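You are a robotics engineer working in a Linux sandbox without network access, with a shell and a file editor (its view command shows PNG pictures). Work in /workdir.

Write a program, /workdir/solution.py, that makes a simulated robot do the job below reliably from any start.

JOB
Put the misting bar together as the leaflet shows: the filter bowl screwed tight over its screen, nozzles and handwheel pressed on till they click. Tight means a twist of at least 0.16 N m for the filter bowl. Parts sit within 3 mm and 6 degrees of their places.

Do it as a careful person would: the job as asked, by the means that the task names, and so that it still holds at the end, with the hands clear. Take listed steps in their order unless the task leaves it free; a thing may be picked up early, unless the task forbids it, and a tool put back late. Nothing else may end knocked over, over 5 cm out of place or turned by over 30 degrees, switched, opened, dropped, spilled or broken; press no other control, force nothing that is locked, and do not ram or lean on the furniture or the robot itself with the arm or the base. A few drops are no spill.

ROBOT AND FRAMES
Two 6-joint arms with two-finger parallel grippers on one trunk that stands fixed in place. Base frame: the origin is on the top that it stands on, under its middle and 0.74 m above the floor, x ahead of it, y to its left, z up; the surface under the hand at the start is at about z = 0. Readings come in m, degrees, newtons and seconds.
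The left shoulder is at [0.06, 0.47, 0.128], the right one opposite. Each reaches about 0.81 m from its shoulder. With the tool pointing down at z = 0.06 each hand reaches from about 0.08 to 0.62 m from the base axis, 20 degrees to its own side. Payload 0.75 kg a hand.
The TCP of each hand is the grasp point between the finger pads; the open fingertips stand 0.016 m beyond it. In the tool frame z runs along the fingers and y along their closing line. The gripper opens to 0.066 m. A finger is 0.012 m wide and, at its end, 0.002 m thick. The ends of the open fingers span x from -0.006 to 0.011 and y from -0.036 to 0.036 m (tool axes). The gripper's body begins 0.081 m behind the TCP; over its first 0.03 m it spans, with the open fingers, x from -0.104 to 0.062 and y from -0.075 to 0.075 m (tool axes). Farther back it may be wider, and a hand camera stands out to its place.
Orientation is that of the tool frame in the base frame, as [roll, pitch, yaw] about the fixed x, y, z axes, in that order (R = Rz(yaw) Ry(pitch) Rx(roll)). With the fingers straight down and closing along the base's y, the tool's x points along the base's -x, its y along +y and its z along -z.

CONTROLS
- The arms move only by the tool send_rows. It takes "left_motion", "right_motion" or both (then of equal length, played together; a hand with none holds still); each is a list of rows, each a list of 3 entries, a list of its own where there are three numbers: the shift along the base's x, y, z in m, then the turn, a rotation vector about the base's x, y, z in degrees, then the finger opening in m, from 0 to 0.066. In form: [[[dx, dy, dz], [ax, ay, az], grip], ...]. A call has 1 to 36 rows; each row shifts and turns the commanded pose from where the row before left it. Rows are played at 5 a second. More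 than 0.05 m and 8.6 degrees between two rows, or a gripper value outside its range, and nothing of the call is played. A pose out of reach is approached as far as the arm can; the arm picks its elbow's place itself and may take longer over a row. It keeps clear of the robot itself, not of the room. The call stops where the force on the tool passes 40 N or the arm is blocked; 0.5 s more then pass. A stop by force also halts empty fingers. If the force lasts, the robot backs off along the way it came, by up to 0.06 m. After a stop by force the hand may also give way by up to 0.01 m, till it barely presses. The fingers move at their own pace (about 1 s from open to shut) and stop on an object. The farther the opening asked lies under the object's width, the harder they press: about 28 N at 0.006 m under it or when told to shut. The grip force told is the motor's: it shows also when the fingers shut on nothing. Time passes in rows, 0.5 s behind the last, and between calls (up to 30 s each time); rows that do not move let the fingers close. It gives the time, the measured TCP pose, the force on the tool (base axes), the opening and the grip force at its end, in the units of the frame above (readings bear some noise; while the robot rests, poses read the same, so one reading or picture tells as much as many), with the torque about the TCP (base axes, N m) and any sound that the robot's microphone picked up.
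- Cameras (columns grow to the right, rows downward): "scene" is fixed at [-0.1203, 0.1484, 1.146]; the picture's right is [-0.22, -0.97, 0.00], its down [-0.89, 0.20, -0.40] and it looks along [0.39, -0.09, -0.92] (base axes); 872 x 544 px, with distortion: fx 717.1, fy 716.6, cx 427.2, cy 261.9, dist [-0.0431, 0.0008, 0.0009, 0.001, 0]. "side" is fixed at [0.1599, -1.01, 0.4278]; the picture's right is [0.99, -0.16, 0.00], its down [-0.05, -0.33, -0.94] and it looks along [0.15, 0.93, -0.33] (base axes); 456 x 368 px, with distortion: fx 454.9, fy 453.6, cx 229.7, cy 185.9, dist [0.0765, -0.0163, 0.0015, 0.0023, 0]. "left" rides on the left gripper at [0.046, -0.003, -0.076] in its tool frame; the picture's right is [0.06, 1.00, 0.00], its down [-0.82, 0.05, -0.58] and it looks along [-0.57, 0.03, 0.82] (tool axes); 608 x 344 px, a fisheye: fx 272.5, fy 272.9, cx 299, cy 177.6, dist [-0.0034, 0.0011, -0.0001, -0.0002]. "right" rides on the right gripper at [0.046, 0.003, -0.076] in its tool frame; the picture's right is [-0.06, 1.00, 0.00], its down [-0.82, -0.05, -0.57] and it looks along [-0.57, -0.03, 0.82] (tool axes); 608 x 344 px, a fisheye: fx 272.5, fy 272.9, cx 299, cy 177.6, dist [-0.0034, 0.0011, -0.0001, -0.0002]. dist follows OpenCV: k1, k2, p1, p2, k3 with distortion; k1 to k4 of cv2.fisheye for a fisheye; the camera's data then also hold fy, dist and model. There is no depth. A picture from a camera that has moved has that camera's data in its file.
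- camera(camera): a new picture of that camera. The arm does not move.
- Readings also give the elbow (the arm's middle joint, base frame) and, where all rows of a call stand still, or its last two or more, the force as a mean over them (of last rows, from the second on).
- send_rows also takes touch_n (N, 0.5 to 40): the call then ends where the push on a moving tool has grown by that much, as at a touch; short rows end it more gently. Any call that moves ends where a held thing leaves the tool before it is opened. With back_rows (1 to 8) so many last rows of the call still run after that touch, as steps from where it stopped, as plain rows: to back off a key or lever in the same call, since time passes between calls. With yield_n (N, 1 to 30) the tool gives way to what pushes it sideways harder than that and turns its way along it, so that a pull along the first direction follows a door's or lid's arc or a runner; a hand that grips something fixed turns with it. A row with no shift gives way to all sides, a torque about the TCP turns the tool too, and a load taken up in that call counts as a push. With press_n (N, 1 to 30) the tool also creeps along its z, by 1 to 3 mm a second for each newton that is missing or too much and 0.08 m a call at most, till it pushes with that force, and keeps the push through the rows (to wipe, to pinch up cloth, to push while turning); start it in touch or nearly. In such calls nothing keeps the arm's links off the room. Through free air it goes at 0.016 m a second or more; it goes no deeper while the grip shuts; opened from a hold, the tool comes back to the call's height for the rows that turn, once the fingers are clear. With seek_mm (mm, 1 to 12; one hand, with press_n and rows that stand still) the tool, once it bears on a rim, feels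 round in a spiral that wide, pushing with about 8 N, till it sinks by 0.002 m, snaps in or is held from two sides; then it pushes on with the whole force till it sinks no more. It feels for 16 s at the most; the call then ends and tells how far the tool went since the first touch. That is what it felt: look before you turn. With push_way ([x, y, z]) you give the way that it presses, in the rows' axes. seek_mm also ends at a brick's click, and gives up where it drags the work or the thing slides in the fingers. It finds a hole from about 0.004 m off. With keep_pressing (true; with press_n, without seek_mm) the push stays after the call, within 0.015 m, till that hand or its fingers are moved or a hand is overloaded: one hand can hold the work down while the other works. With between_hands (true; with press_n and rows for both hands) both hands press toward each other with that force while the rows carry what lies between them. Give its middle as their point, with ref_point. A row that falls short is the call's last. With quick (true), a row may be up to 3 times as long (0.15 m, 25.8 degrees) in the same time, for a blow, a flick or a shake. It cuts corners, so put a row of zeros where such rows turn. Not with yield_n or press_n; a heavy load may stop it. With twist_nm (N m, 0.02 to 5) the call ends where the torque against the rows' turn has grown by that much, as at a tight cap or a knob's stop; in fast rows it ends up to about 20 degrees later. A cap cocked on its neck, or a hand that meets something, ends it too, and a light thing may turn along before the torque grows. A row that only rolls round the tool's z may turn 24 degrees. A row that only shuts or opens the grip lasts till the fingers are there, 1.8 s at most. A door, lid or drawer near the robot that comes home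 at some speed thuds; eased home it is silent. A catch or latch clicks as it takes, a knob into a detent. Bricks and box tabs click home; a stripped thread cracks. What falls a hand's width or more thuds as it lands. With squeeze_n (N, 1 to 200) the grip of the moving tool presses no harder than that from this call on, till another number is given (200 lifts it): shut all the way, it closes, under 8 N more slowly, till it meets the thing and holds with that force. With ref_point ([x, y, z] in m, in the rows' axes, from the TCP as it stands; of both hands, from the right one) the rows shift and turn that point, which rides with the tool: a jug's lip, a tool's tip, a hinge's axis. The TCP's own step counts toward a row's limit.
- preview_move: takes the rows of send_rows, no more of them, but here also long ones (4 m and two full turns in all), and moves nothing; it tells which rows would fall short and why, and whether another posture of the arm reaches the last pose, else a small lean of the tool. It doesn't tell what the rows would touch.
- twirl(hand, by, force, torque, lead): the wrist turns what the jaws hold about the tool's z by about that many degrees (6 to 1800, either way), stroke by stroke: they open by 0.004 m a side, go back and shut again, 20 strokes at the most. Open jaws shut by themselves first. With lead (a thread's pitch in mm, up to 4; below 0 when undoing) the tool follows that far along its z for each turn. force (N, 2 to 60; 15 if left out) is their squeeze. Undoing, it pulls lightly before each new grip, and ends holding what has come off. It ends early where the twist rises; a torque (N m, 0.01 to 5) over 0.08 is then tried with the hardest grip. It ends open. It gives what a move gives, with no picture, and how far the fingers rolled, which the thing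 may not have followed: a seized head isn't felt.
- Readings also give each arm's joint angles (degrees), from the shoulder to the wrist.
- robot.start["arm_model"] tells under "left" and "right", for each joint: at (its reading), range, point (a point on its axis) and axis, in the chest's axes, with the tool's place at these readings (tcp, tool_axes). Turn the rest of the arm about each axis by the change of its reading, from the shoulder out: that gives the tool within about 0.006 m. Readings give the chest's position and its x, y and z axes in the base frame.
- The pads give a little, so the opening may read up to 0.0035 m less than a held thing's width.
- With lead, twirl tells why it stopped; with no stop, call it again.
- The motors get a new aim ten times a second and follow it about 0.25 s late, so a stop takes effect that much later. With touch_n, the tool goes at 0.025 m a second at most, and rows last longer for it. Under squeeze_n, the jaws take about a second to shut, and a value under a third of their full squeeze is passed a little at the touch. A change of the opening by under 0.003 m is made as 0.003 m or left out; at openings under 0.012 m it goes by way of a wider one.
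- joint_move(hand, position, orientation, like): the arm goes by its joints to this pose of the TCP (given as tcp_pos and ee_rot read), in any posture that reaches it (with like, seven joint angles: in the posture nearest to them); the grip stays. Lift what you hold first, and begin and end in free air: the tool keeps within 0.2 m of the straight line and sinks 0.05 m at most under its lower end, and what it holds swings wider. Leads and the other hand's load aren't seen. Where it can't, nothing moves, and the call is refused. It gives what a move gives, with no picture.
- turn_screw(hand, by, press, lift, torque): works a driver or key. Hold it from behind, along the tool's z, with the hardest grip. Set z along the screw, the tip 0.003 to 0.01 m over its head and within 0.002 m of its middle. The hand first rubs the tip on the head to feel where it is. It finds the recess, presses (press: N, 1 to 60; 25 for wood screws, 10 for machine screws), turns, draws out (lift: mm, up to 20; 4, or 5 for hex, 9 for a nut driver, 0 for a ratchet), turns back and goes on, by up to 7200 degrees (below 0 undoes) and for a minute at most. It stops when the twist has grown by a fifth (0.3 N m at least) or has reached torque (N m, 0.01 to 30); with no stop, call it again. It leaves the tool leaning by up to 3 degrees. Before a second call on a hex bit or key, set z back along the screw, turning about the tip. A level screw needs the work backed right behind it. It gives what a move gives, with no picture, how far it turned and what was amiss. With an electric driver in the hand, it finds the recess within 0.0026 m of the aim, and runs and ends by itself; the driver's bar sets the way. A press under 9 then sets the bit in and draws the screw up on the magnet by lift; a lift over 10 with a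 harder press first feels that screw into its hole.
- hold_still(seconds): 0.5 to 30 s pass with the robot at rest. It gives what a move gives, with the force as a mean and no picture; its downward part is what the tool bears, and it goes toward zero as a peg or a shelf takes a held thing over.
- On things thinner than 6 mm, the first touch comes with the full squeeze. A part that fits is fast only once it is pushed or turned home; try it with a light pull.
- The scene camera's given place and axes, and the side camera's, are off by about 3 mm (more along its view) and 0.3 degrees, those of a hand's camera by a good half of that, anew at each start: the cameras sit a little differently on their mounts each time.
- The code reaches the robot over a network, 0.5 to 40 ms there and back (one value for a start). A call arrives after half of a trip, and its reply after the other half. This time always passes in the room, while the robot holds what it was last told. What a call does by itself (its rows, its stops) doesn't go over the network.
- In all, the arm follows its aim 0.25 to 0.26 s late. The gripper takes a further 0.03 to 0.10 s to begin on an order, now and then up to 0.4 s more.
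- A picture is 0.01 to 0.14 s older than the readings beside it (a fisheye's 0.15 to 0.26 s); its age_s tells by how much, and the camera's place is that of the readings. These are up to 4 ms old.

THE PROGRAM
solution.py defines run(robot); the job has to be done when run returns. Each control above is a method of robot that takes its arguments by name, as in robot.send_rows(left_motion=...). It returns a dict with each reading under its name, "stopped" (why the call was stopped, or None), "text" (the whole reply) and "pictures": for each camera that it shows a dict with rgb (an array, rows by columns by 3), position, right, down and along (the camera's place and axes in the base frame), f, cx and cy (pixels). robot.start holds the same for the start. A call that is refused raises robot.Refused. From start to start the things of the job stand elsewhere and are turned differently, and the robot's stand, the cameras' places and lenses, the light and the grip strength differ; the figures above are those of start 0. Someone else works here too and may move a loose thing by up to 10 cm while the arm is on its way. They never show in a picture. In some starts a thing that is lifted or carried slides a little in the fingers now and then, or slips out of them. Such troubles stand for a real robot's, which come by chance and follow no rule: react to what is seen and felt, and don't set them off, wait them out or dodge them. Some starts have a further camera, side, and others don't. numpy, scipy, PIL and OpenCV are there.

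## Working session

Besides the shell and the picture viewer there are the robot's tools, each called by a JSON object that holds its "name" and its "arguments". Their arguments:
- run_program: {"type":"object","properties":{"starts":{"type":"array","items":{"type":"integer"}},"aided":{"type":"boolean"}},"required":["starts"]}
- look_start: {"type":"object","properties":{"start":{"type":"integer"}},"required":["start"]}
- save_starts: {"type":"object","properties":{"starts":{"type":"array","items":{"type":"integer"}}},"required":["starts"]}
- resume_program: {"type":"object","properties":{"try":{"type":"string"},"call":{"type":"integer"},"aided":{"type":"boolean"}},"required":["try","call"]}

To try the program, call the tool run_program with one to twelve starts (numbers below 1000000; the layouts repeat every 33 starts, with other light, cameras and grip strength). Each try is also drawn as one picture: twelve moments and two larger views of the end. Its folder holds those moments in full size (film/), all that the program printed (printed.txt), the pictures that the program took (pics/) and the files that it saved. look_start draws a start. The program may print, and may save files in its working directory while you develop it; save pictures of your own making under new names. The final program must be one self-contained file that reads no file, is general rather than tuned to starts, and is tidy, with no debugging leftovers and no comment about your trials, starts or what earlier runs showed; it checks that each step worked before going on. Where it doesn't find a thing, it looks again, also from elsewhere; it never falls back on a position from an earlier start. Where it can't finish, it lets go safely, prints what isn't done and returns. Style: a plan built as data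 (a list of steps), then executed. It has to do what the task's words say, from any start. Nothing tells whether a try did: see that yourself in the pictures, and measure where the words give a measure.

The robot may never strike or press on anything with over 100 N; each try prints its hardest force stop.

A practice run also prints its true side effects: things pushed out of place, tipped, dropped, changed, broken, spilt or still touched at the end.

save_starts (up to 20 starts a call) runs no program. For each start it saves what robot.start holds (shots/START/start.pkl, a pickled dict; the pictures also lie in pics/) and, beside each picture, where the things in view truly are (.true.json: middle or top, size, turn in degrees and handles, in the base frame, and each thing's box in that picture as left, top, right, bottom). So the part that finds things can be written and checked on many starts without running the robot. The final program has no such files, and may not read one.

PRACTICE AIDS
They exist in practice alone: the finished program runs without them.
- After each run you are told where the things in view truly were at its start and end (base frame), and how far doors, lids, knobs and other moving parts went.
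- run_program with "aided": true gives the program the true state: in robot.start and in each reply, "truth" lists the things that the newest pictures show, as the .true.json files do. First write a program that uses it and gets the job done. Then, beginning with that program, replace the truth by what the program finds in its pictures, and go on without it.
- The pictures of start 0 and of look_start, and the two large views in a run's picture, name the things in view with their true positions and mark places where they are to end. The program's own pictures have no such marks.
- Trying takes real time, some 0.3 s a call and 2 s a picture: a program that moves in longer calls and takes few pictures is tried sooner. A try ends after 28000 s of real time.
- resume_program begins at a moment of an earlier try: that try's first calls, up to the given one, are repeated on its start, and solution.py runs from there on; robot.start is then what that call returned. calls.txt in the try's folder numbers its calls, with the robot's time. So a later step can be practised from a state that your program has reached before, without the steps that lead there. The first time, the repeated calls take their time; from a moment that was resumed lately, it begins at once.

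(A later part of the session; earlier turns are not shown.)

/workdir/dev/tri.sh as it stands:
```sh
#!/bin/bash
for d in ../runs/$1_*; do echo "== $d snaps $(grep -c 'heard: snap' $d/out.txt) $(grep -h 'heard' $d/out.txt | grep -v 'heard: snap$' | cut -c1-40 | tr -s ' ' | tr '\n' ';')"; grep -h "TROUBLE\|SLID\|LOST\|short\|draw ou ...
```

{"name": "run_program", "arguments": {"starts": [134,166,170,173,174,181,187,188,189,190,195,196]}}

```text
start 134: the program ran to its end; ended at 1101 s after 503 calls; force stops 0; side effects: none; picture: runs/036_start134/film.png
truly, at the start (base frame, m): misting pipe middle [0.246, 0.004, 0.04], turned -91.0 degrees; black riser middle [0.404, -0.249, 0.053], turned -93.0 degrees; black riser middle [0.402, -0.301, 0.053], turned -93.0 degrees; black riser middle [0.4, -0.353, 0.053], turned -93.0 degrees; black riser middle [0.397, -0.405, 0.053], turned -93.0 degrees; filter screen middle [0.372, 0.275, 0.037], turned -88.0 degrees; orange mist nozzle middle [0.308, -0.409, 0.018], turned -70.0 degrees; orange mist nozzle middle [0.195, -0.251, 0.01], turned 56.0 degrees; orange mist nozzle middle [0.352, -0.074, 0.01], turned 146.0 degrees; orange mist nozzle middle [0.455, -0.335, 0.018], turned -76.0 degrees; filter bowl middle [0.369, 0.37, 0.04], turned -178.0 degrees; red handwheel middle [0.285, 0.251, 0.022], turned 165.0 degrees; seed cloth middle [0.276, -0.501, 0.024], its own corners [[0.177, -0.481, 0.014], [0.251, -0.509, 0.001], [0.369, -0.518, 0.001], [0.269, -0.46, 0.038]], 14% lying open; parts board middle [0.356, -0.325, 0.012], turned -93.0 degrees; parts board middle [0.33, 0.339, 0.004], turned -88.0 degrees
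truly, at the end (base frame, m): misting pipe middle [0.246, 0.004, 0.04], turned -91.0 degrees; black riser middle [0.246, 0.006, 0.092], turned -94.0 degrees; black riser middle [0.245, -0.091, 0.092], turned -34.0 degrees; black riser middle [0.246, -0.043, 0.092], turned -94.0 degrees; black riser middle [0.245, -0.139, 0.092], turned -14.0 degrees; filter screen middle [0.247, 0.067, 0.085], turned -119.0 degrees; orange mist nozzle middle [0.245, -0.139, 0.142], turned 171.0 degrees; orange mist nozzle middle [0.246, -0.043, 0.142], turned -148.0 degrees; orange mist nozzle middle [0.246, -0.091, 0.142], turned -170.0 degrees; orange mist nozzle middle [0.245, 0.006, 0.142], turned -47.0 degrees; filter bowl middle [0.247, 0.067, 0.088], turned 126.0 degrees; red handwheel middle [0.247, 0.129, 0.08], turned -34.0 degrees; seed cloth middle [0.276, -0.501, 0.024], its own corners [[0.177, -0.481, 0.014], [0.251, -0.509, 0.001], [0.369, -0.518, 0.001], [0.269, -0.46, 0.038]], 14% lying open; parts board middle [0.354, -0.325, 0.012], turned -93.0 degrees; parts board middle [0.33, 0.339, 0.004], turned -88.0 degrees
An attempt to press the handwheel on failed: the handwheel is not where it was.
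The filter bowl bears a twist of 0.35 N m.
The misting bar is put together. Heard: snap, snap, snap, snap, snap.

start 166: the program ran to its end; ended at 967 s after 450 calls; force stops 0; side effects: none; picture: runs/036_start166/film.png
truly, at the start (base frame, m): misting pipe middle [0.279, -0.005, 0.04], turned -92.0 degrees; black riser middle [0.385, -0.237, 0.053], turned -90.0 degrees; black riser middle [0.385, -0.289, 0.053], turned -90.0 degrees; black riser middle [0.385, -0.341, 0.053], turned -90.0 degrees; black riser middle [0.385, -0.393, 0.053], turned -90.0 degrees; filter screen middle [0.36, 0.265, 0.037], turned -84.0 degrees; orange mist nozzle middle [0.452, -0.25, 0.013], turned -18.0 degrees; orange mist nozzle middle [0.243, -0.268, 0.018], turned -122.0 degrees; orange mist nozzle middle [0.404, -0.146, 0.01], turned 111.0 degrees; orange mist nozzle middle [0.212, -0.417, 0.01], turned -156.0 degrees; filter bowl middle [0.35, 0.359, 0.04], turned -174.0 degrees; red handwheel middle [0.238, 0.279, 0.022], turned -161.0 degrees; parts board middle [0.34, -0.315, 0.012], turned -90.0 degrees; seed cloth middle [0.276, -0.501, 0.024], its own corners [[0.177, -0.481, 0.014], [0.251, -0.509, 0.001], [0.369, -0.518, 0.001], [0.269, -0.46, 0.038]], 14% lying open; parts board middle [0.314, 0.325, 0.004], turned -84.0 degrees
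truly, at the end (base frame, m): misting pipe middle [0.279, -0.005, 0.04], turned -92.0 degrees; black riser middle [0.276, -0.101, 0.092], turned -92.0 degrees; black riser middle [0.275, -0.149, 0.092], turned -32.0 degrees; black riser middle [0.278, -0.053, 0.092], turned -91.0 degrees; black riser middle [0.279, -0.005, 0.092], turned -112.0 degrees; filter screen middle [0.282, 0.057, 0.086], turned -116.0 degrees; orange mist nozzle middle [0.276, -0.101, 0.142], turned 95.0 degrees; orange mist nozzle middle [0.278, -0.004, 0.142], turned 17.0 degrees; orange mist nozzle middle [0.278, -0.053, 0.142], turned -163.0 degrees; orange mist nozzle middle [0.275, -0.149, 0.142], turned -38.0 degrees; filter bowl middle [0.281, 0.057, 0.088], turned 144.0 degrees; red handwheel middle [0.283, 0.119, 0.08], turned -173.0 degrees; seed cloth middle [0.276, -0.501, 0.024], its own corners [[0.177, -0.481, 0.014], [0.251, -0.509, 0.001], [0.369, -0.518, 0.001], [0.269, -0.46, 0.038]], 14% lying open; parts board middle [0.314, 0.325, 0.004], turned -84.0 degrees; parts board middle [0.338, -0.317, 0.012], turned -90.0 degrees
The filter bowl bears a twist of 0.43 N m.
The misting bar is put together. Heard: snap, snap, snap, snap, snap.

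start 170: the program ran to its end; ended at 1015 s after 492 calls; force stops 0; side effects: none; picture: runs/036_start170/film.png
truly, at the start (base frame, m): misting pipe middle [0.264, 0.008, 0.04], turned -89.0 degrees; black riser middle [0.385, -0.237, 0.053], turned -90.0 degrees; black riser middle [0.385, -0.289, 0.053], turned -90.0 degrees; black riser middle [0.385, -0.341, 0.053], turned -90.0 degrees; black riser middle [0.385, -0.393, 0.053], turned -90.0 degrees; filter screen middle [0.351, 0.269, 0.037], turned -90.0 degrees; orange mist nozzle middle [0.375, -0.12, 0.01], turned 169.0 degrees; orange mist nozzle middle [0.342, -0.421, 0.018], turned -172.0 degrees; orange mist nozzle middle [0.484, -0.239, 0.01], turned 47.0 degrees; orange mist nozzle middle [0.172, -0.229, 0.01], turned -151.0 degrees; filter bowl middle [0.351, 0.364, 0.04], turned 180.0 degrees; red handwheel middle [0.496, 0.295, 0.014], turned -31.0 degrees; leaflet middle [0.53, 0.005, 0.133], turned -90.0 degrees; parts board middle [0.34, -0.315, 0.012], turned -90.0 degrees; seed cloth middle [0.276, -0.501, 0.024], its own corners [[0.177, -0.481, 0.014], [0.251, -0.509, 0.001], [0.369, -0.518, 0.001], [0.269, -0.46, 0.038]], 14% lying open; parts board middle [0.311, 0.334, 0.004], turned -90.0 degrees
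truly, at the end (base frame, m): misting pipe middle [0.264, 0.008, 0.04], turned -89.0 degrees; black riser middle [0.267, -0.136, 0.092], turned -38.0 degrees; black riser middle [0.266, -0.088, 0.092], turned -89.0 degrees; black riser middle [0.264, 0.008, 0.092], turned -109.0 degrees; black riser middle [0.265, -0.04, 0.092], turned -10.0 degrees; filter screen middle [0.263, 0.07, 0.086], turned -129.0 degrees; orange mist nozzle middle [0.267, -0.136, 0.142], turned -37.0 degrees; orange mist nozzle middle [0.264, 0.009, 0.142], turned -138.0 degrees; orange mist nozzle middle [0.265, -0.04, 0.142], turned 166.0 degrees; orange mist nozzle middle [0.266, -0.088, 0.142], turned -19.0 degrees; filter bowl middle [0.263, 0.07, 0.088], turned 130.0 degrees; red handwheel middle [0.262, 0.132, 0.08], turned -140.0 degrees; seed cloth middle [0.276, -0.501, 0.024], its own corners [[0.177, -0.481, 0.014], [0.251, -0.509, 0.001], [0.369, -0.518, 0.001], [0.269, -0.46, 0.038]], 14% lying open; parts board middle [0.338, -0.316, 0.012], turned -90.0 degrees; parts board middle [0.311, 0.334, 0.004], turned -90.0 degrees
The filter bowl bears a twist of 0.32 N m.
The misting bar is put together. Heard: snap, snap, snap, snap, snap.

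start 173: the program ran to its end; ended at 1078 s after 500 calls; force stops 0; side effects: none; picture: runs/036_start173/film.png
truly, at the start (base frame, m): misting pipe middle [0.311, 0.014, 0.04], turned -89.0 degrees; black riser middle [0.435, -0.237, 0.053], turned -90.0 degrees; black riser middle [0.435, -0.289, 0.053], turned -90.0 degrees; black riser middle [0.435, -0.341, 0.053], turned -90.0 degrees; black riser middle [0.435, -0.393, 0.053], turned -90.0 degrees; filter screen middle [0.43, 0.265, 0.037], turned -90.0 degrees; orange mist nozzle middle [0.531, -0.258, 0.01], turned -170.0 degrees; orange mist nozzle middle [0.297, -0.275, 0.018], turned 85.0 degrees; orange mist nozzle middle [0.334, -0.213, 0.018], turned 126.0 degrees; orange mist nozzle middle [0.583, -0.277, 0.01], turned -115.0 degrees; filter bowl middle [0.43, 0.36, 0.04], turned 180.0 degrees; red handwheel middle [0.418, 0.044, 0.014], turned 159.0 degrees; parts board middle [0.39, -0.315, 0.012], turned -90.0 degrees; leaflet middle [0.58, 0.005, 0.133], turned -90.0 degrees; seed cloth middle [0.326, -0.501, 0.024], its own corners [[0.227, -0.481, 0.014], [0.301, -0.509, 0.001], [0.419, -0.518, 0.001], [0.319, -0.46, 0.038]], 14% lying open; parts board middle [0.39, 0.33, 0.004], turned -90.0 degrees
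truly, at the end (base frame, m): misting pipe middle [0.311, 0.014, 0.04], turned -89.0 degrees; black riser middle [0.311, -0.033, 0.092], turned -80.0 degrees; black riser middle [0.313, -0.129, 0.092], turned 0.0 degrees; black riser middle [0.312, -0.081, 0.092], turned 80.0 degrees; black riser middle [0.311, 0.015, 0.092], turned -109.0 degrees; filter screen middle [0.31, 0.077, 0.087], turned -120.0 degrees; orange mist nozzle middle [0.311, -0.033, 0.142], turned 177.0 degrees; orange mist nozzle middle [0.312, -0.08, 0.142], turned 147.0 degrees; orange mist nozzle middle [0.314, -0.129, 0.142], turned -172.0 degrees; orange mist nozzle middle [0.311, 0.015, 0.142], turned 153.0 degrees; filter bowl middle [0.31, 0.077, 0.088], turned 132.0 degrees; red handwheel middle [0.309, 0.139, 0.08], turned 160.0 degrees; seed cloth middle [0.326, -0.501, 0.024], its own corners [[0.227, -0.481, 0.014], [0.301, -0.509, 0.001], [0.419, -0.518, 0.001], [0.319, -0.46, 0.038]], 14% lying open; parts board middle [0.39, 0.33, 0.004], turned -90.0 degrees; parts board middle [0.387, -0.316, 0.012], turned -90.0 degrees
The filter bowl bears a twist of 0.30 N m.
An attempt to push riser 2 into its socket failed: the fingers did not get round the riser as they should.
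An attempt to push riser 2 into its socket failed: the fingers did not get round the riser as they should.
The misting bar is put together. Heard: snap, snap, snap, snap, snap.

start 174: the program ran to its end; ended at 1019 s after 461 calls; force stops 0; side effects: none; picture: runs/036_start174/film.png
truly, at the start (base frame, m): misting pipe middle [0.255, 0.021, 0.04], turned -90.0 degrees; black riser middle [0.385, -0.237, 0.053], turned -90.0 degrees; black riser middle [0.385, -0.289, 0.053], turned -90.0 degrees; black riser middle [0.385, -0.341, 0.053], turned -90.0 degrees; black riser middle [0.385, -0.393, 0.053], turned -90.0 degrees; filter screen middle [0.38, 0.265, 0.037], turned -90.0 degrees; orange mist nozzle middle [0.5, -0.43, 0.01], turned 112.0 degrees; orange mist nozzle middle [0.245, -0.213, 0.018], turned -54.0 degrees; orange mist nozzle middle [0.425, -0.378, 0.018], turned -19.0 degrees; orange mist nozzle middle [0.144, -0.238, 0.01], turned -59.0 degrees; filter bowl middle [0.38, 0.36, 0.04], turned 180.0 degrees; red handwheel middle [0.308, 0.43, 0.022], turned -108.0 degrees; parts board middle [0.34, 0.33, 0.004], turned -90.0 degrees; seed cloth middle [0.276, -0.501, 0.024], its own corners [[0.177, -0.481, 0.014], [0.251, -0.509, 0.001], [0.369, -0.518, 0.001], [0.269, -0.46, 0.038]], 14% lying open; parts board middle [0.34, -0.315, 0.012], turned -90.0 degrees
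truly, at the end (base frame, m): misting pipe middle [0.255, 0.021, 0.04], turned -90.0 degrees; black riser middle [0.255, -0.027, 0.092], turned -92.0 degrees; black riser middle [0.255, -0.123, 0.092], turned -32.0 degrees; black riser middle [0.255, -0.075, 0.092], turned -91.0 degrees; black riser middle [0.255, 0.021, 0.092], turned -110.0 degrees; filter screen middle [0.255, 0.083, 0.085], turned -120.0 degrees; orange mist nozzle middle [0.255, 0.021, 0.142], turned -31.0 degrees; orange mist nozzle middle [0.254, -0.123, 0.142], turned -22.0 degrees; orange mist nozzle middle [0.255, -0.027, 0.142], turned -120.0 degrees; orange mist nozzle middle [0.255, -0.075, 0.142], turned -20.0 degrees; filter bowl middle [0.255, 0.083, 0.088], turned 140.0 degrees; red handwheel middle [0.255, 0.145, 0.08], turned -160.0 degrees; seed cloth middle [0.276, -0.501, 0.024], its own corners [[0.177, -0.481, 0.014], [0.251, -0.509, 0.001], [0.369, -0.518, 0.001], [0.269, -0.46, 0.038]], 14% lying open; parts board middle [0.34, 0.33, 0.004], turned -90.0 degrees; parts board middle [0.339, -0.317, 0.012], turned -91.0 degrees
The filter bowl bears a twist of 0.29 N m.
The misting bar is put together. Heard: snap, snap, snap, snap, snap.

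start 181: the program ran to its end; ended at 1070 s after 523 calls; force stops 0; side effects: none; picture: runs/036_start181/film.png
truly, at the start (base frame, m): misting pipe middle [0.259, 0.016, 0.04], turned -92.0 degrees; black riser middle [0.38, -0.239, 0.053], turned -89.0 degrees; black riser middle [0.381, -0.291, 0.053], turned -89.0 degrees; black riser middle [0.381, -0.343, 0.053], turned -89.0 degrees; black riser middle [0.382, -0.395, 0.053], turned -89.0 degrees; filter screen middle [0.369, 0.273, 0.037], turned -93.0 degrees; orange mist nozzle middle [0.249, -0.235, 0.018], turned -169.0 degrees; orange mist nozzle middle [0.361, -0.091, 0.01], turned 156.0 degrees; orange mist nozzle middle [0.305, -0.182, 0.01], turned 94.0 degrees; orange mist nozzle middle [0.417, -0.422, 0.018], turned -148.0 degrees; filter bowl middle [0.374, 0.368, 0.04], turned 177.0 degrees; red handwheel middle [0.382, 0.045, 0.014], turned 58.0 degrees; seed cloth middle [0.277, -0.5, 0.024], its own corners [[0.178, -0.481, 0.014], [0.252, -0.509, 0.001], [0.369, -0.518, 0.001], [0.269, -0.46, 0.038]], 14% lying open; parts board middle [0.336, -0.318, 0.012], turned -89.0 degrees; parts board middle [0.333, 0.34, 0.004], turned -93.0 degrees
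truly, at the end (base frame, m): misting pipe middle [0.259, 0.016, 0.04], turned -92.0 degrees; black riser middle [0.255, -0.128, 0.092], turned -40.0 degrees; black riser middle [0.259, 0.017, 0.092], turned -111.0 degrees; black riser middle [0.256, -0.08, 0.092], turned -21.0 degrees; black riser middle [0.258, -0.032, 0.092], turned -93.0 degrees; filter screen middle [0.262, 0.078, 0.085], turned -124.0 degrees; orange mist nozzle middle [0.255, -0.128, 0.143], turned -43.0 degrees; orange mist nozzle middle [0.257, -0.08, 0.142], turned -171.0 degrees; orange mist nozzle middle [0.258, -0.032, 0.142], turned -36.0 degrees; orange mist nozzle middle [0.259, 0.018, 0.142], turned -21.0 degrees; filter bowl middle [0.261, 0.078, 0.088], turned 138.0 degrees; red handwheel middle [0.263, 0.14, 0.08], turned 45.0 degrees; seed cloth middle [0.277, -0.5, 0.024], its own corners [[0.178, -0.481, 0.014], [0.252, -0.509, 0.001], [0.369, -0.518, 0.001], [0.269, -0.46, 0.038]], 14% lying open; parts board middle [0.333, 0.34, 0.004], turned -93.0 degrees; parts board middle [0.334, -0.319, 0.012], turned -89.0 degrees
The filter bowl bears a twist of 0.29 N m.
An attempt to press nozzle 2 on failed: stopped in row 7 (right hand): the held thing left the tool; the commanded pose is now the measured one.
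The misting bar is put together. Heard: snap, snap, snap, snap, snap.

start 187: the program ran to its end; ended at 1000 s after 485 calls; force stops 0; side effects: none; picture: runs/036_start187/film.png
truly, at the start (base frame, m): misting pipe middle [0.252, -0.004, 0.04], turned -86.0 degrees; black riser middle [0.385, -0.237, 0.053], turned -90.0 degrees; black riser middle [0.385, -0.289, 0.053], turned -90.0 degrees; black riser middle [0.385, -0.341, 0.053], turned -90.0 degrees; black riser middle [0.385, -0.393, 0.053], turned -90.0 degrees; filter screen middle [0.363, 0.267, 0.037], turned -86.0 degrees; orange mist nozzle middle [0.25, -0.324, 0.018], turned 86.0 degrees; orange mist nozzle middle [0.378, -0.069, 0.01], turned -120.0 degrees; orange mist nozzle middle [0.354, -0.015, 0.01], turned -40.0 degrees; orange mist nozzle middle [0.389, -0.128, 0.01], turned -78.0 degrees; filter bowl middle [0.357, 0.362, 0.04], turned -176.0 degrees; red handwheel middle [0.551, 0.369, 0.014], turned -35.0 degrees; leaflet middle [0.53, 0.005, 0.133], turned -90.0 degrees; parts board middle [0.34, -0.315, 0.012], turned -90.0 degrees; seed cloth middle [0.277, -0.5, 0.024], its own corners [[0.178, -0.481, 0.014], [0.252, -0.509, 0.001], [0.369, -0.518, 0.001], [0.269, -0.46, 0.038]], 14% lying open; parts board middle [0.319, 0.329, 0.004], turned -86.0 degrees
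truly, at the end (base frame, m): misting pipe middle [0.252, -0.004, 0.04], turned -86.0 degrees; black riser middle [0.262, -0.147, 0.092], turned -71.0 degrees; black riser middle [0.252, -0.003, 0.092], turned -107.0 degrees; black riser middle [0.259, -0.099, 0.092], turned -17.0 degrees; black riser middle [0.256, -0.051, 0.092], turned -87.0 degrees; filter screen middle [0.248, 0.059, 0.087], turned -123.0 degrees; orange mist nozzle middle [0.253, -0.004, 0.142], turned -45.0 degrees; orange mist nozzle middle [0.259, -0.1, 0.142], turned 178.0 degrees; orange mist nozzle middle [0.262, -0.147, 0.142], turned -26.0 degrees; orange mist nozzle middle [0.257, -0.052, 0.143], turned -166.0 degrees; filter bowl middle [0.248, 0.059, 0.088], turned 143.0 degrees; red handwheel middle [0.244, 0.121, 0.08], turned -93.0 degrees; seed cloth middle [0.277, -0.5, 0.024], its own corners [[0.178, -0.481, 0.014], [0.252, -0.509, 0.001], [0.369, -0.518, 0.001], [0.269, -0.46, 0.038]], 14% lying open; parts board middle [0.338, -0.316, 0.012], turned -90.0 degrees; parts board middle [0.319, 0.329, 0.004], turned -86.0 degrees
The filter bowl bears a twist of 0.29 N m.
The misting bar is put together. Heard: snap, snap, snap, snap, snap.

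start 188: the program ran to its end; ended at 1007 s after 471 calls; force stops 0; side effects: none; picture: runs/036_start188/film.png
truly, at the start (base frame, m): misting pipe middle [0.255, 0.004, 0.04], turned -90.0 degrees; black riser middle [0.385, -0.237, 0.053], turned -90.0 degrees; black riser middle [0.385, -0.289, 0.053], turned -90.0 degrees; black riser middle [0.385, -0.341, 0.053], turned -90.0 degrees; black riser middle [0.385, -0.393, 0.053], turned -90.0 degrees; filter screen middle [0.38, 0.265, 0.037], turned -90.0 degrees; orange mist nozzle middle [0.376, 0.087, 0.01], turned 4.0 degrees; orange mist nozzle middle [0.133, -0.269, 0.01], turned -10.0 degrees; orange mist nozzle middle [0.245, -0.426, 0.018], turned 43.0 degrees; orange mist nozzle middle [0.381, -0.112, 0.01], turned -102.0 degrees; filter bowl middle [0.38, 0.36, 0.04], turned 180.0 degrees; red handwheel middle [0.317, 0.232, 0.022], turned -163.0 degrees; parts board middle [0.34, -0.315, 0.012], turned -90.0 degrees; leaflet middle [0.53, 0.005, 0.133], turned -90.0 degrees; seed cloth middle [0.276, -0.501, 0.024], its own corners [[0.177, -0.481, 0.014], [0.251, -0.509, 0.001], [0.369, -0.518, 0.001], [0.269, -0.46, 0.038]], 14% lying open; parts board middle [0.34, 0.33, 0.004], turned -90.0 degrees
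truly, at the end (base frame, m): misting pipe middle [0.255, 0.004, 0.04], turned -90.0 degrees; black riser middle [0.255, -0.139, 0.092], turned -39.0 degrees; black riser middle [0.255, -0.09, 0.092], turned -90.0 degrees; black riser middle [0.255, -0.043, 0.092], turned -90.0 degrees; black riser middle [0.255, 0.005, 0.092], turned -109.0 degrees; filter screen middle [0.255, 0.066, 0.086], turned -129.0 degrees; orange mist nozzle middle [0.255, -0.089, 0.143], turned -9.0 degrees; orange mist nozzle middle [0.255, -0.139, 0.142], turned -18.0 degrees; orange mist nozzle middle [0.255, 0.006, 0.142], turned -29.0 degrees; orange mist nozzle middle [0.255, -0.043, 0.142], turned -28.0 degrees; filter bowl middle [0.255, 0.067, 0.088], turned 146.0 degrees; red handwheel middle [0.254, 0.129, 0.08], turned 129.0 degrees; seed cloth middle [0.276, -0.501, 0.024], its own corners [[0.177, -0.481, 0.014], [0.251, -0.509, 0.001], [0.369, -0.518, 0.001], [0.269, -0.46, 0.038]], 14% lying open; parts board middle [0.34, 0.33, 0.004], turned -90.0 degrees; parts board middle [0.338, -0.316, 0.012], turned -90.0 degrees
The filter bowl bears a twist of 0.31 N m.
The misting bar is put together. Heard: snap, snap, snap, snap, snap.

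start 189: the program ran to its end; ended at 975 s after 456 calls; force stops 1, the hardest at 40 N; side effects: none; picture: runs/036_start189/film.png
truly, at the start (base frame, m): misting pipe middle [0.232, -0.002, 0.04], turned -96.0 degrees; black riser middle [0.385, -0.237, 0.053], turned -90.0 degrees; black riser middle [0.385, -0.289, 0.053], turned -90.0 degrees; black riser middle [0.385, -0.341, 0.053], turned -90.0 degrees; black riser middle [0.385, -0.393, 0.053], turned -90.0 degrees; filter screen middle [0.366, 0.27, 0.037], turned -93.0 degrees; orange mist nozzle middle [0.335, 0.041, 0.01], turned -7.0 degrees; orange mist nozzle middle [0.593, -0.268, 0.01], turned -84.0 degrees; orange mist nozzle middle [0.252, -0.249, 0.018], turned 77.0 degrees; orange mist nozzle middle [0.423, -0.262, 0.018], turned -147.0 degrees; filter bowl middle [0.37, 0.365, 0.04], turned 177.0 degrees; red handwheel middle [0.405, 0.425, 0.022], turned -111.0 degrees; parts board middle [0.329, 0.337, 0.004], turned -93.0 degrees; parts board middle [0.34, -0.315, 0.012], turned -90.0 degrees; seed cloth middle [0.277, -0.5, 0.024], its own corners [[0.178, -0.481, 0.014], [0.252, -0.509, 0.001], [0.369, -0.518, 0.001], [0.269, -0.46, 0.038]], 14% lying open
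truly, at the end (base frame, m): misting pipe middle [0.232, -0.002, 0.04], turned -96.0 degrees; black riser middle [0.221, -0.097, 0.092], turned -96.0 degrees; black riser middle [0.216, -0.145, 0.092], turned -40.0 degrees; black riser middle [0.227, -0.049, 0.092], turned -96.0 degrees; black riser middle [0.232, -0.001, 0.092], turned -106.0 degrees; filter screen middle [0.238, 0.06, 0.086], turned -127.0 degrees; orange mist nozzle middle [0.226, -0.049, 0.142], turned -37.0 degrees; orange mist nozzle middle [0.221, -0.097, 0.142], turned -19.0 degrees; orange mist nozzle middle [0.231, 0.0, 0.142], turned -17.0 degrees; orange mist nozzle middle [0.216, -0.145, 0.142], turned -40.0 degrees; filter bowl middle [0.238, 0.06, 0.088], turned -180.0 degrees; red handwheel middle [0.245, 0.122, 0.08], turned 125.0 degrees; seed cloth middle [0.277, -0.5, 0.024], its own corners [[0.178, -0.481, 0.014], [0.252, -0.509, 0.001], [0.369, -0.518, 0.001], [0.269, -0.46, 0.038]], 14% lying open; parts board middle [0.329, 0.337, 0.004], turned -93.0 degrees; parts board middle [0.339, -0.315, 0.012], turned -90.0 degrees
An attempt to put the bowl over the screen failed: the filter bowl is not where it was.
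The filter bowl bears a twist of 0.31 N m.
The misting bar is put together. Heard: snap, snap, snap, snap, snap.

start 190: the program ran to its end; ended at 954 s after 455 calls; force stops 0; side effects: none; picture: runs/036_start190/film.png
truly, at the start (base frame, m): misting pipe middle [0.255, -0.001, 0.04], turned -89.0 degrees; black riser middle [0.407, -0.246, 0.053], turned -90.0 degrees; black riser middle [0.406, -0.298, 0.053], turned -90.0 degrees; black riser middle [0.406, -0.35, 0.053], turned -90.0 degrees; black riser middle [0.405, -0.402, 0.053], turned -90.0 degrees; filter screen middle [0.356, 0.274, 0.037], turned -81.0 degrees; orange mist nozzle middle [0.487, -0.397, 0.01], turned 47.0 degrees; orange mist nozzle middle [0.176, -0.286, 0.01], turned -105.0 degrees; orange mist nozzle middle [0.263, -0.414, 0.018], turned 158.0 degrees; orange mist nozzle middle [0.379, -0.092, 0.01], turned 124.0 degrees; filter bowl middle [0.341, 0.368, 0.04], turned -171.0 degrees; red handwheel middle [0.159, 0.341, 0.014], turned 2.0 degrees; parts board middle [0.361, -0.323, 0.012], turned -90.0 degrees; seed cloth middle [0.276, -0.501, 0.024], its own corners [[0.177, -0.481, 0.014], [0.251, -0.509, 0.001], [0.369, -0.518, 0.001], [0.269, -0.46, 0.038]], 14% lying open; parts board middle [0.307, 0.332, 0.004], turned -81.0 degrees
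truly, at the end (base frame, m): misting pipe middle [0.255, -0.001, 0.04], turned -89.0 degrees; black riser middle [0.258, -0.145, 0.092], turned -59.0 degrees; black riser middle [0.256, -0.049, 0.092], turned -90.0 degrees; black riser middle [0.257, -0.096, 0.092], turned -19.0 degrees; black riser middle [0.255, 0.0, 0.092], turned -109.0 degrees; filter screen middle [0.254, 0.061, 0.087], turned -121.0 degrees; orange mist nozzle middle [0.255, 0.0, 0.142], turned -73.0 degrees; orange mist nozzle middle [0.255, -0.049, 0.142], turned -160.0 degrees; orange mist nozzle middle [0.258, -0.145, 0.142], turned -180.0 degrees; orange mist nozzle middle [0.257, -0.095, 0.142], turned -179.0 degrees; filter bowl middle [0.254, 0.061, 0.088], turned 133.0 degrees; red handwheel middle [0.253, 0.123, 0.08], turned 33.0 degrees; seed cloth middle [0.276, -0.501, 0.024], its own corners [[0.177, -0.481, 0.014], [0.251, -0.509, 0.001], [0.369, -0.518, 0.001], [0.269, -0.46, 0.038]], 14% lying open; parts board middle [0.36, -0.324, 0.012], turned -91.0 degrees; parts board middle [0.307, 0.332, 0.004], turned -81.0 degrees
The filter bowl bears a twist of 0.29 N m.
The misting bar is put together. Heard: snap, snap, snap, snap, snap.

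start 195: the program ran to its end; ended at 1315 s after 591 calls; force stops 0; side effects: none; picture: runs/036_start195/film.png
truly, at the start (base frame, m): misting pipe middle [0.298, -0.046, 0.04], turned -94.0 degrees; black riser middle [0.435, -0.287, 0.053], turned -90.0 degrees; black riser middle [0.435, -0.339, 0.053], turned -90.0 degrees; black riser middle [0.435, -0.391, 0.053], turned -90.0 degrees; black riser middle [0.435, -0.443, 0.053], turned -90.0 degrees; filter screen middle [0.411, 0.224, 0.037], turned -83.0 degrees; orange mist nozzle middle [0.148, -0.27, 0.01], turned 175.0 degrees; orange mist nozzle middle [0.623, -0.471, 0.01], turned -53.0 degrees; orange mist nozzle middle [0.402, -0.05, 0.01], turned -116.0 degrees; orange mist nozzle middle [0.479, -0.293, 0.018], turned -77.0 degrees; filter bowl middle [0.399, 0.319, 0.04], turned -173.0 degrees; red handwheel middle [0.366, 0.183, 0.022], turned -171.0 degrees; parts board middle [0.363, 0.284, 0.004], turned -83.0 degrees; seed cloth middle [0.326, -0.551, 0.024], its own corners [[0.227, -0.531, 0.014], [0.301, -0.559, 0.001], [0.419, -0.568, 0.001], [0.319, -0.51, 0.038]], 14% lying open; parts board middle [0.39, -0.365, 0.012], turned -90.0 degrees
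truly, at the end (base frame, m): misting pipe middle [0.298, -0.043, 0.04], turned -94.0 degrees; black riser middle [0.287, -0.186, 0.092], turned -44.0 degrees; black riser middle [0.291, -0.139, 0.092], turned -95.0 degrees; black riser middle [0.295, -0.091, 0.092], turned -95.0 degrees; black riser middle [0.298, -0.043, 0.092], turned 56.0 degrees; filter screen middle [0.302, 0.019, 0.087], turned -109.0 degrees; orange mist nozzle middle [0.287, -0.186, 0.142], turned -25.0 degrees; orange mist nozzle middle [0.298, -0.043, 0.142], turned -164.0 degrees; orange mist nozzle middle [0.295, -0.091, 0.142], turned -174.0 degrees; orange mist nozzle middle [0.291, -0.139, 0.142], turned -39.0 degrees; filter bowl middle [0.302, 0.019, 0.088], turned 127.0 degrees; red handwheel middle [0.307, 0.081, 0.08], turned -105.0 degrees; seed cloth middle [0.326, -0.551, 0.024], its own corners [[0.227, -0.531, 0.014], [0.301, -0.559, 0.001], [0.419, -0.568, 0.001], [0.319, -0.51, 0.038]], 14% lying open; parts board middle [0.386, -0.365, 0.012], turned -90.0 degrees; parts board middle [0.363, 0.284, 0.004], turned -83.0 degrees
An attempt to put the bowl over the screen failed: the way leaves the arm's reach.
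An attempt to put the bowl over the screen failed: the filter bowl does not go onto its seat.
The filter bowl bears a twist of 0.31 N m.
An attempt to press nozzle 2 on failed: nozzle 2 is not home on its seat.
The misting bar is put together. Heard: snap, snap, snap, snap, snap.

start 196: the program ran to its end; ended at 1048 s after 490 calls; force stops 0; side effects: none; picture: runs/036_start196/film.png
truly, at the start (base frame, m): misting pipe middle [0.241, 0.014, 0.04], turned -87.0 degrees; black riser middle [0.385, -0.237, 0.053], turned -90.0 degrees; black riser middle [0.385, -0.289, 0.053], turned -90.0 degrees; black riser middle [0.385, -0.341, 0.053], turned -90.0 degrees; black riser middle [0.385, -0.393, 0.053], turned -90.0 degrees; filter screen middle [0.38, 0.265, 0.037], turned -90.0 degrees; orange mist nozzle middle [0.373, -0.089, 0.01], turned 142.0 degrees; orange mist nozzle middle [0.397, -0.514, 0.01], turned -80.0 degrees; orange mist nozzle middle [0.256, -0.21, 0.018], turned -1.0 degrees; orange mist nozzle middle [0.498, -0.337, 0.01], turned 88.0 degrees; filter bowl middle [0.38, 0.36, 0.04], turned 180.0 degrees; red handwheel middle [0.379, 0.141, 0.014], turned 67.0 degrees; parts board middle [0.34, -0.315, 0.012], turned -90.0 degrees; parts board middle [0.34, 0.33, 0.004], turned -90.0 degrees; seed cloth middle [0.276, -0.501, 0.024], its own corners [[0.177, -0.481, 0.014], [0.251, -0.509, 0.001], [0.369, -0.518, 0.001], [0.269, -0.46, 0.038]], 14% lying open; parts board middle [0.548, 0.385, -0.156], turned -90.0 degrees
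truly, at the end (base frame, m): misting pipe middle [0.241, 0.014, 0.04], turned -87.0 degrees; black riser middle [0.246, -0.081, 0.092], turned -88.0 degrees; black riser middle [0.248, -0.129, 0.092], turned -27.0 degrees; black riser middle [0.243, -0.033, 0.092], turned -100.0 degrees; black riser middle [0.242, 0.014, 0.092], turned -125.0 degrees; filter screen middle [0.238, 0.076, 0.085], turned -127.0 degrees; orange mist nozzle middle [0.246, -0.081, 0.142], turned -29.0 degrees; orange mist nozzle middle [0.242, 0.014, 0.142], turned -15.0 degrees; orange mist nozzle middle [0.243, -0.032, 0.142], turned -3.0 degrees; orange mist nozzle middle [0.248, -0.129, 0.142], turned 51.0 degrees; filter bowl middle [0.238, 0.077, 0.088], turned 87.0 degrees; red handwheel middle [0.235, 0.139, 0.08], turned 50.0 degrees; seed cloth middle [0.276, -0.501, 0.024], its own corners [[0.177, -0.481, 0.014], [0.251, -0.509, 0.001], [0.369, -0.518, 0.001], [0.269, -0.46, 0.038]], 14% lying open; parts board middle [0.34, 0.33, 0.004], turned -90.0 degrees; parts board middle [0.337, -0.318, 0.012], turned -90.0 degrees
An attempt to put the bowl over the screen failed: the filter bowl is not where it was.
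The filter bowl bears a twist of 0.29 N m.
An attempt to take nozzles away from the boards' edges failed: stopped in row 7 (right hand): the held thing left the tool; the commanded pose is now the measured one.
An attempt to press nozzle 3 on failed: stopped in row 11 (right hand): the held thing left the tool; the commanded pose is now the measured one.
The misting bar is put together. Heard: snap, snap, snap, snap, snap.
```

```bash
cd /workdir/dev; ./tri.sh 036; for s in 134 166 170 173 174 181 187 188 189 190 195 196; do echo -n "$s: "; sed -n '/STEP take nozzles/,/STEP push riser 1/p' ../runs/036_start$s/out.txt | grep "grasp nozzle\|set down" | cut -c1-100 | tr -s ' ' | tr '\n' '|'; echo; done
```

```text
== ../runs/036_start134 snaps 5 
 144 TROUBLE the handwheel is not where it was 
== ../runs/036_start166 snaps 5 
== ../runs/036_start170 snaps 5 
== ../runs/036_start173 snaps 5 
 567 TROUBLE the fingers did not get round the riser as they should 
 621 TROUBLE the fingers did not get round the riser as they should 
== ../runs/036_start174 snaps 5 
 995     held 176 0.05 0.54 [ 8.97 -1.12 -1.84] SLID #102
== ../runs/036_start181 snaps 5 
 222     lift 3 miss [-0.2   0.34 -0.4 ] F [-0.12 -0.15 -1.56] open 24.9 14.0
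 879 TROUBLE stopped in row 7 (right hand): the held thing left the tool; the commanded pose is now the measured one 
== ../runs/036_start187 snaps 5 
 839     held 348 0.03 0.57 [ 1.01  8.58 -0.08] SLID #89
== ../runs/036_start188 snaps 5 
== ../runs/036_start189 snaps 5 
 145     held 404 0.16 0.8 [-0.4   0.49  4.53] SLID #17
 231 TROUBLE the filter bowl is not where it was 
 597     held 232 0.4 0.57 [3.41 1.89 0.86] SLID #60
 711     held 315 0.27 0.52 [3.79 0.91 4.13] SLID #74
== ../runs/036_start190 snaps 5 
== ../runs/036_start195 snaps 5 
 291     held 443 0.34 0.66 [-11.62   4.87   3.28] SLID #33
 291 TROUBLE the way leaves the arm's reach 
 343     held 443 0.42 0.58 [-16.87   3.25   4.62] SLID #39
 359     lift 3 miss [-0.42  0.1   0.25] F [ 0.25  0.17 -1.75] open 40.8 15.7
 365     held 443 0.13 0.52 [-14.36   1.76  -1.63] SLID #43
 398     held 443 0.25 0.61 [-14.72  -1.5    7.39] SLID #47
 406 TROUBLE the filter bowl does not go onto its seat 
1016     held 222 0.08 0.34 [16.9  -3.06 -2.87] LOST #113
1018     lift 3 miss [ 6.93 -7.45 -7.82] F [ 3.28 -1.4  -1.21] open 18.7 26.6
1090 TROUBLE nozzle 2 is not home on its seat 
1218     held 294 0.21 0.79 [-1.63 -2.17  1.47] SLID #166
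== ../runs/036_start196 snaps 5 
 228 TROUBLE the filter bowl is not where it was 
 478 TROUBLE stopped in row 7 (right hand): the held thing left the tool; the commanded pose is now the measured one 
 864     held 354 0.31 0.81 [-2.55 -1.48  0.39] SLID #85
 921 TROUBLE stopped in row 11 (right hand): the held thing left the tool; the commanded pose is now the measured one 
134:  537 grasp nozzle [ 453. -339.1 17.8] tilt 92 head -77 sc 0.86 right 3.51 slant 90 38.0| 558 set down nozzle [ 100. -140. 9.9] tilt 90 head -80 sc 1.00|
166:  416 grasp nozzle [ 240.2 -267.3 18.1] tilt 92 head -123 sc 0.75 right 3.06 slant -90 38.0| 434 set down nozzle [140. -60. 9.9] tilt 90 head -100 sc 1.00|
170:  419 grasp nozzle [ 341.3 -419.2 19.5] tilt 91 head -172 sc 0.68 right 4.48 slant -75 38.0| 439 set down nozzle [ 120. -100. 9.9] tilt 90 head -100 sc 1.00|
173:  418 grasp nozzle [ 293.4 -274.7 15.7] tilt 79 head 85 sc 0.73 right 3.29 slant 75 38.0| 437 set down nozzle [160. -60. 9.9] tilt 90 head -120 sc 1.00|
174: 
181:  432 grasp nozzle [ 413.9 -424.5 18. ] tilt 94 head -148 sc 0.80 right 3.37 slant -130 38.0| 453 set down nozzle [ 120. -100. 9.9] tilt 90 head -100 sc 1.00|
187:  428 grasp nozzle [ 248. -326.1 15.3] tilt 93 head 86 sc 0.78 right 3.15 slant 90 38.0| 450 set down nozzle [ 120. -100. 9.9] tilt 90 head -80 sc 1.00|
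188:  424 grasp nozzle [ 249.2 -424.2 16.9] tilt 92 head -46 sc 0.70 right 4.49 slant 90 38.0| 445 set down nozzle [ 120. -100. 9.9] tilt 90 head -80 sc 1.00|
189:  441 grasp nozzle [ 255.9 -247.3 19. ] tilt 87 head 79 sc 0.77 right 3.11 slant 90 38.0| 460 set down nozzle [ 540. -400. 9.9] tilt 90 head 160 sc 1.00|
190: 
195: 
196:  444 grasp nozzle [ 257.5 -211.8 19.1] tilt 79 head -2 sc 0.86 right 3.98 slant 75 38.0| 468 set down nozzle [ 100. -140. 9.9] tilt 90 head -80 sc 1.00|
```

```bash
cd /workdir/runs; awk '$1>=440 && $1<=520' 036_start196/out.txt | grep -v "^ *[0-9]*       \(riser\|nozzle\)" | cut -c1-150; echo ...; awk '$1>=895 && $1<=990' 036_start196/out.txt | cut -c1-150; echo; awk '$1>=850 && $1<=930' 036_start181/out.txt | cut -c1-150
```

```text
 444     standing 0.75 -0.08
 444   stock right #42
 444   grasp nozzle [ 257.5 -211.8   19.1] tilt 79 head -2 sc 0.86 right 3.98 slant 75 38.0
 460     pre nozzle [ 257.8 -211.6   18.9] tilt 70 head -1 sc 0.86 0.72 [ 0.3   0.28 -0.14] #43
 465     at grasp miss [-0.12  0.55  0.28] F [0.29 0.16 1.16] open 38.0 0.2
 466     shut miss [ 0.63 -0.22  0.15] F [-0.13  0.36  1.37] open 19.0 32.0
 466     ref True 0.24 [-0.06 -0.27  0.87 -0.51  0.09  0.15] #44
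 468   set down nozzle [ 100.  -140.     9.9] tilt 90 head -80 sc 1.00
 478 TROUBLE stopped in row 7 (right hand): the held thing left the tool; the commanded pose is now the measured one 
 478 STEP take nozzles away from the boards' edges 1 (real 926 s)
 489     pipe scene 0.81 355 [ 0.06 -0.02 -0.    0.29  0.42 -0.07] #45
 489   stock scene #46
 489 STEP push riser 1 into its socket 0 (real 954 s)
 507     standing 0.86 1.0
 507   stock right #47
 507   grasp riser [ 386.5 -396.    53. ] tilt 0 head -147 sc 0.94 right 0.36 slant 0 29.6
...
 897     standing 0.84 0.01
 897   stock right #89
 897       nozzle [ 498.8 -339.1    9.6] tilt 90 head 88 sc 0.87
 897   grasp nozzle [ 498.8 -339.1    9.6] tilt 90 head 88 sc 0.87 right 1.77 slant -75 38.0
 907     pre nozzle [ 499.  -338.7    9.1] tilt 88 head 88 sc 0.87 0.87 [ 0.22  0.47 -0.55] #90
 912     at grasp miss [ 0.83 -0.25 -0.26] F [0.44 0.4  0.92] open 37.7 0.0
 913     shut miss [ 0.34 -0.46 -0.65] F [0.57 0.34 0.95] open 19.0 33.1
 913     ref True 0.86 [ 0.   -0.57 -0.08  0.35  0.23  0.62] #91
 915   seating right 1.56
 921 TROUBLE stopped in row 11 (right hand): the held thing left the tool; the commanded pose is now the measured one 
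 921 STEP press nozzle 3 on 1 (real 1636 s)
 929     pipe scene 0.79 459 [ 0.07 -0.03 -0.1  -0.35  1.08 -0.1 ] #92
 929   stock scene #93
 929       nozzle [374.5 -90.9   9.9] tilt 90 head 143 sc 0.87
 929       nozzle [ 366.8 -151.5    9.9] tilt 90 head 74 sc 0.84
 941     standing 0.9 -0.0
 941   stock right #94
 941       nozzle [374.1 -90.9  10. ] tilt 90 head 143 sc 0.92
 941   grasp nozzle [374.1 -90.9  10. ] tilt 90 head 143 sc 0.92 right 1.86 slant -75 38.0
 949     pre nozzle [373.9 -90.8  10.2] tilt 88 head 143 sc 0.92 0.9 [-0.22  0.1   0.26] #95
 954     at grasp miss [ 0.15 -1.84 -1.44] F [0.03 0.08 0.74] open 38.0 0.1
 955     shut miss [-0.34 -2.84 -2.4 ] F [-1.09 -1.05  0.43] open 18.9 33.1
 955     ref True 0.82 [ 0.07 -0.39  0.55  0.38  0.25  0.43] #96
 958   seating right 1.55
 968     held 355 0.82 0.86 [0.79 0.28 0.06]  #97
 968     pipe right 0.45 228 [-0.01 -0.18  0.04  0.07  0.18 -1.44] #98
 968     pipe right 0.45 227 [-0.   -0.16 -0.03  0.31 -0.04 -1.3 ] #99
 971     lined up miss [ 0.64 -0.01 -0.07] F [0.39 0.54 0.64] open 18.9 33.1
 972       push 0 h 8.53 side [-0.01  0.1 ] [1.5 1.3 2.2] open 18.9
 973       push 0 h 7.74 side [-0.15 -0.03] [-0.6 -0.5  2.8] open 18.9
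 975       push 7.0 h 6.31 side [0.71 0.44] [ 1.2 -0.6  8.4] open 18.9
 976       push 14.0 h 4.98 side [1.26 0.47] [-0.6 -0.9 12.9] open 18.9
 977     heard: snap
 977       push 21.0 h 0.52 side [1.22 0.66] [ 0.8  0.5 18.5] open 18.9
 984     pipe right 0.64 577 [-0.06  0.07 -0.03  0.5  -0.31 -0.12] #100
 984     seat nozzle 3 0.56 [ 0.24  1.6  -0.    0.33  0.6   0.28] #101
 984 STEP press nozzle 4 on 0 (real 1740 s)

 859     standing 0.77 -0.02
 859   stock right #83
 859       nozzle [ 520.7 -393.6    9.5] tilt 91 head -179 sc 0.85
 859   grasp nozzle [ 520.7 -393.6    9.5] tilt 91 head -179 sc 0.85 right 1.44 slant -60 38.0
 866     pre nozzle [ 521.  -393.9    8.9] tilt 90 head -178 sc 0.85 0.9 [ 0.28 -0.34 -0.62] #84
 873     at grasp miss [-0.14  0.75  0.16] F [-2.11 -0.33  0.05] open 38.1 0.0
 875     shut miss [ 0.71  1.15 -0.29] F [-1.8  -0.41  0.6 ] open 19.1 24.6
 875     ref True 0.9 [ 0.03  0.44  0.18 -0.13  0.13 -0.74] #85
 877   seating right 1.22
 879 TROUBLE stopped in row 7 (right hand): the held thing left the tool; the commanded pose is now the measured one 
 879 STEP press nozzle 2 on 1 (real 1536 s)
 880     far right 2 False [ 3.97 -0.08  8.73]
 886     pipe scene 0.77 378 [ 0.07  0.05 -0.05  0.26  0.18  0.83] #86
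 886   stock scene #87
 886       nozzle [ 530.8 -391.6   15. ] tilt 0 head -168 sc 0.82
 886       nozzle [359.2 -92.6   9.9] tilt 90 head 157 sc 0.71
 886       nozzle [ 244.  -242.7   17. ] tilt 86 head 4 sc 0.57
 898     standing 0.79 1.0
 898   stock right #88
 898       nozzle [ 530.7 -392.    15.2] tilt 0 head -123 sc 0.87
 898   grasp nozzle [ 530.7 -392.    15.2] tilt 0 head -123 sc 0.87 right 0.68 slant 0 38.0
 902     pre nozzle [ 530.4 -392.1   15.3] tilt 0 head -111 sc 0.87 0.86 [-0.3  -0.09  0.05] #89
 907     at grasp miss [-0.04  1.05 -0.83] F [0.26 0.32 0.83] open 38.1 0.1
 909     shut miss [-0.09  0.72 -1.29] F [0.21 0.21 0.79] open 18.9 24.5
 909     ref True 0.98 [ 0.29 -0.47  0.    0.02  0.2   0.49] #90
 911   seating right 0.69
 921     held 324 0.62 0.68 [ 0.08 -0.36  0.14]  #91
 921     pipe right 0.51 241 [ 0.02 -0.04  0.14  0.4   0.05 -0.19] #92
 927     lined up miss [ 0.33 -0.33  1.08] F [0.52 0.87 0.67] open 18.9 23.9
 928       push 0 h 8.68 side [ 0.85 -0.4 ] [0.2 1.2 3.6] open 18.9
 929       push 0 h 7.54 side [0.96 0.23] [0.3 1.6 8.3] open 18.9
```

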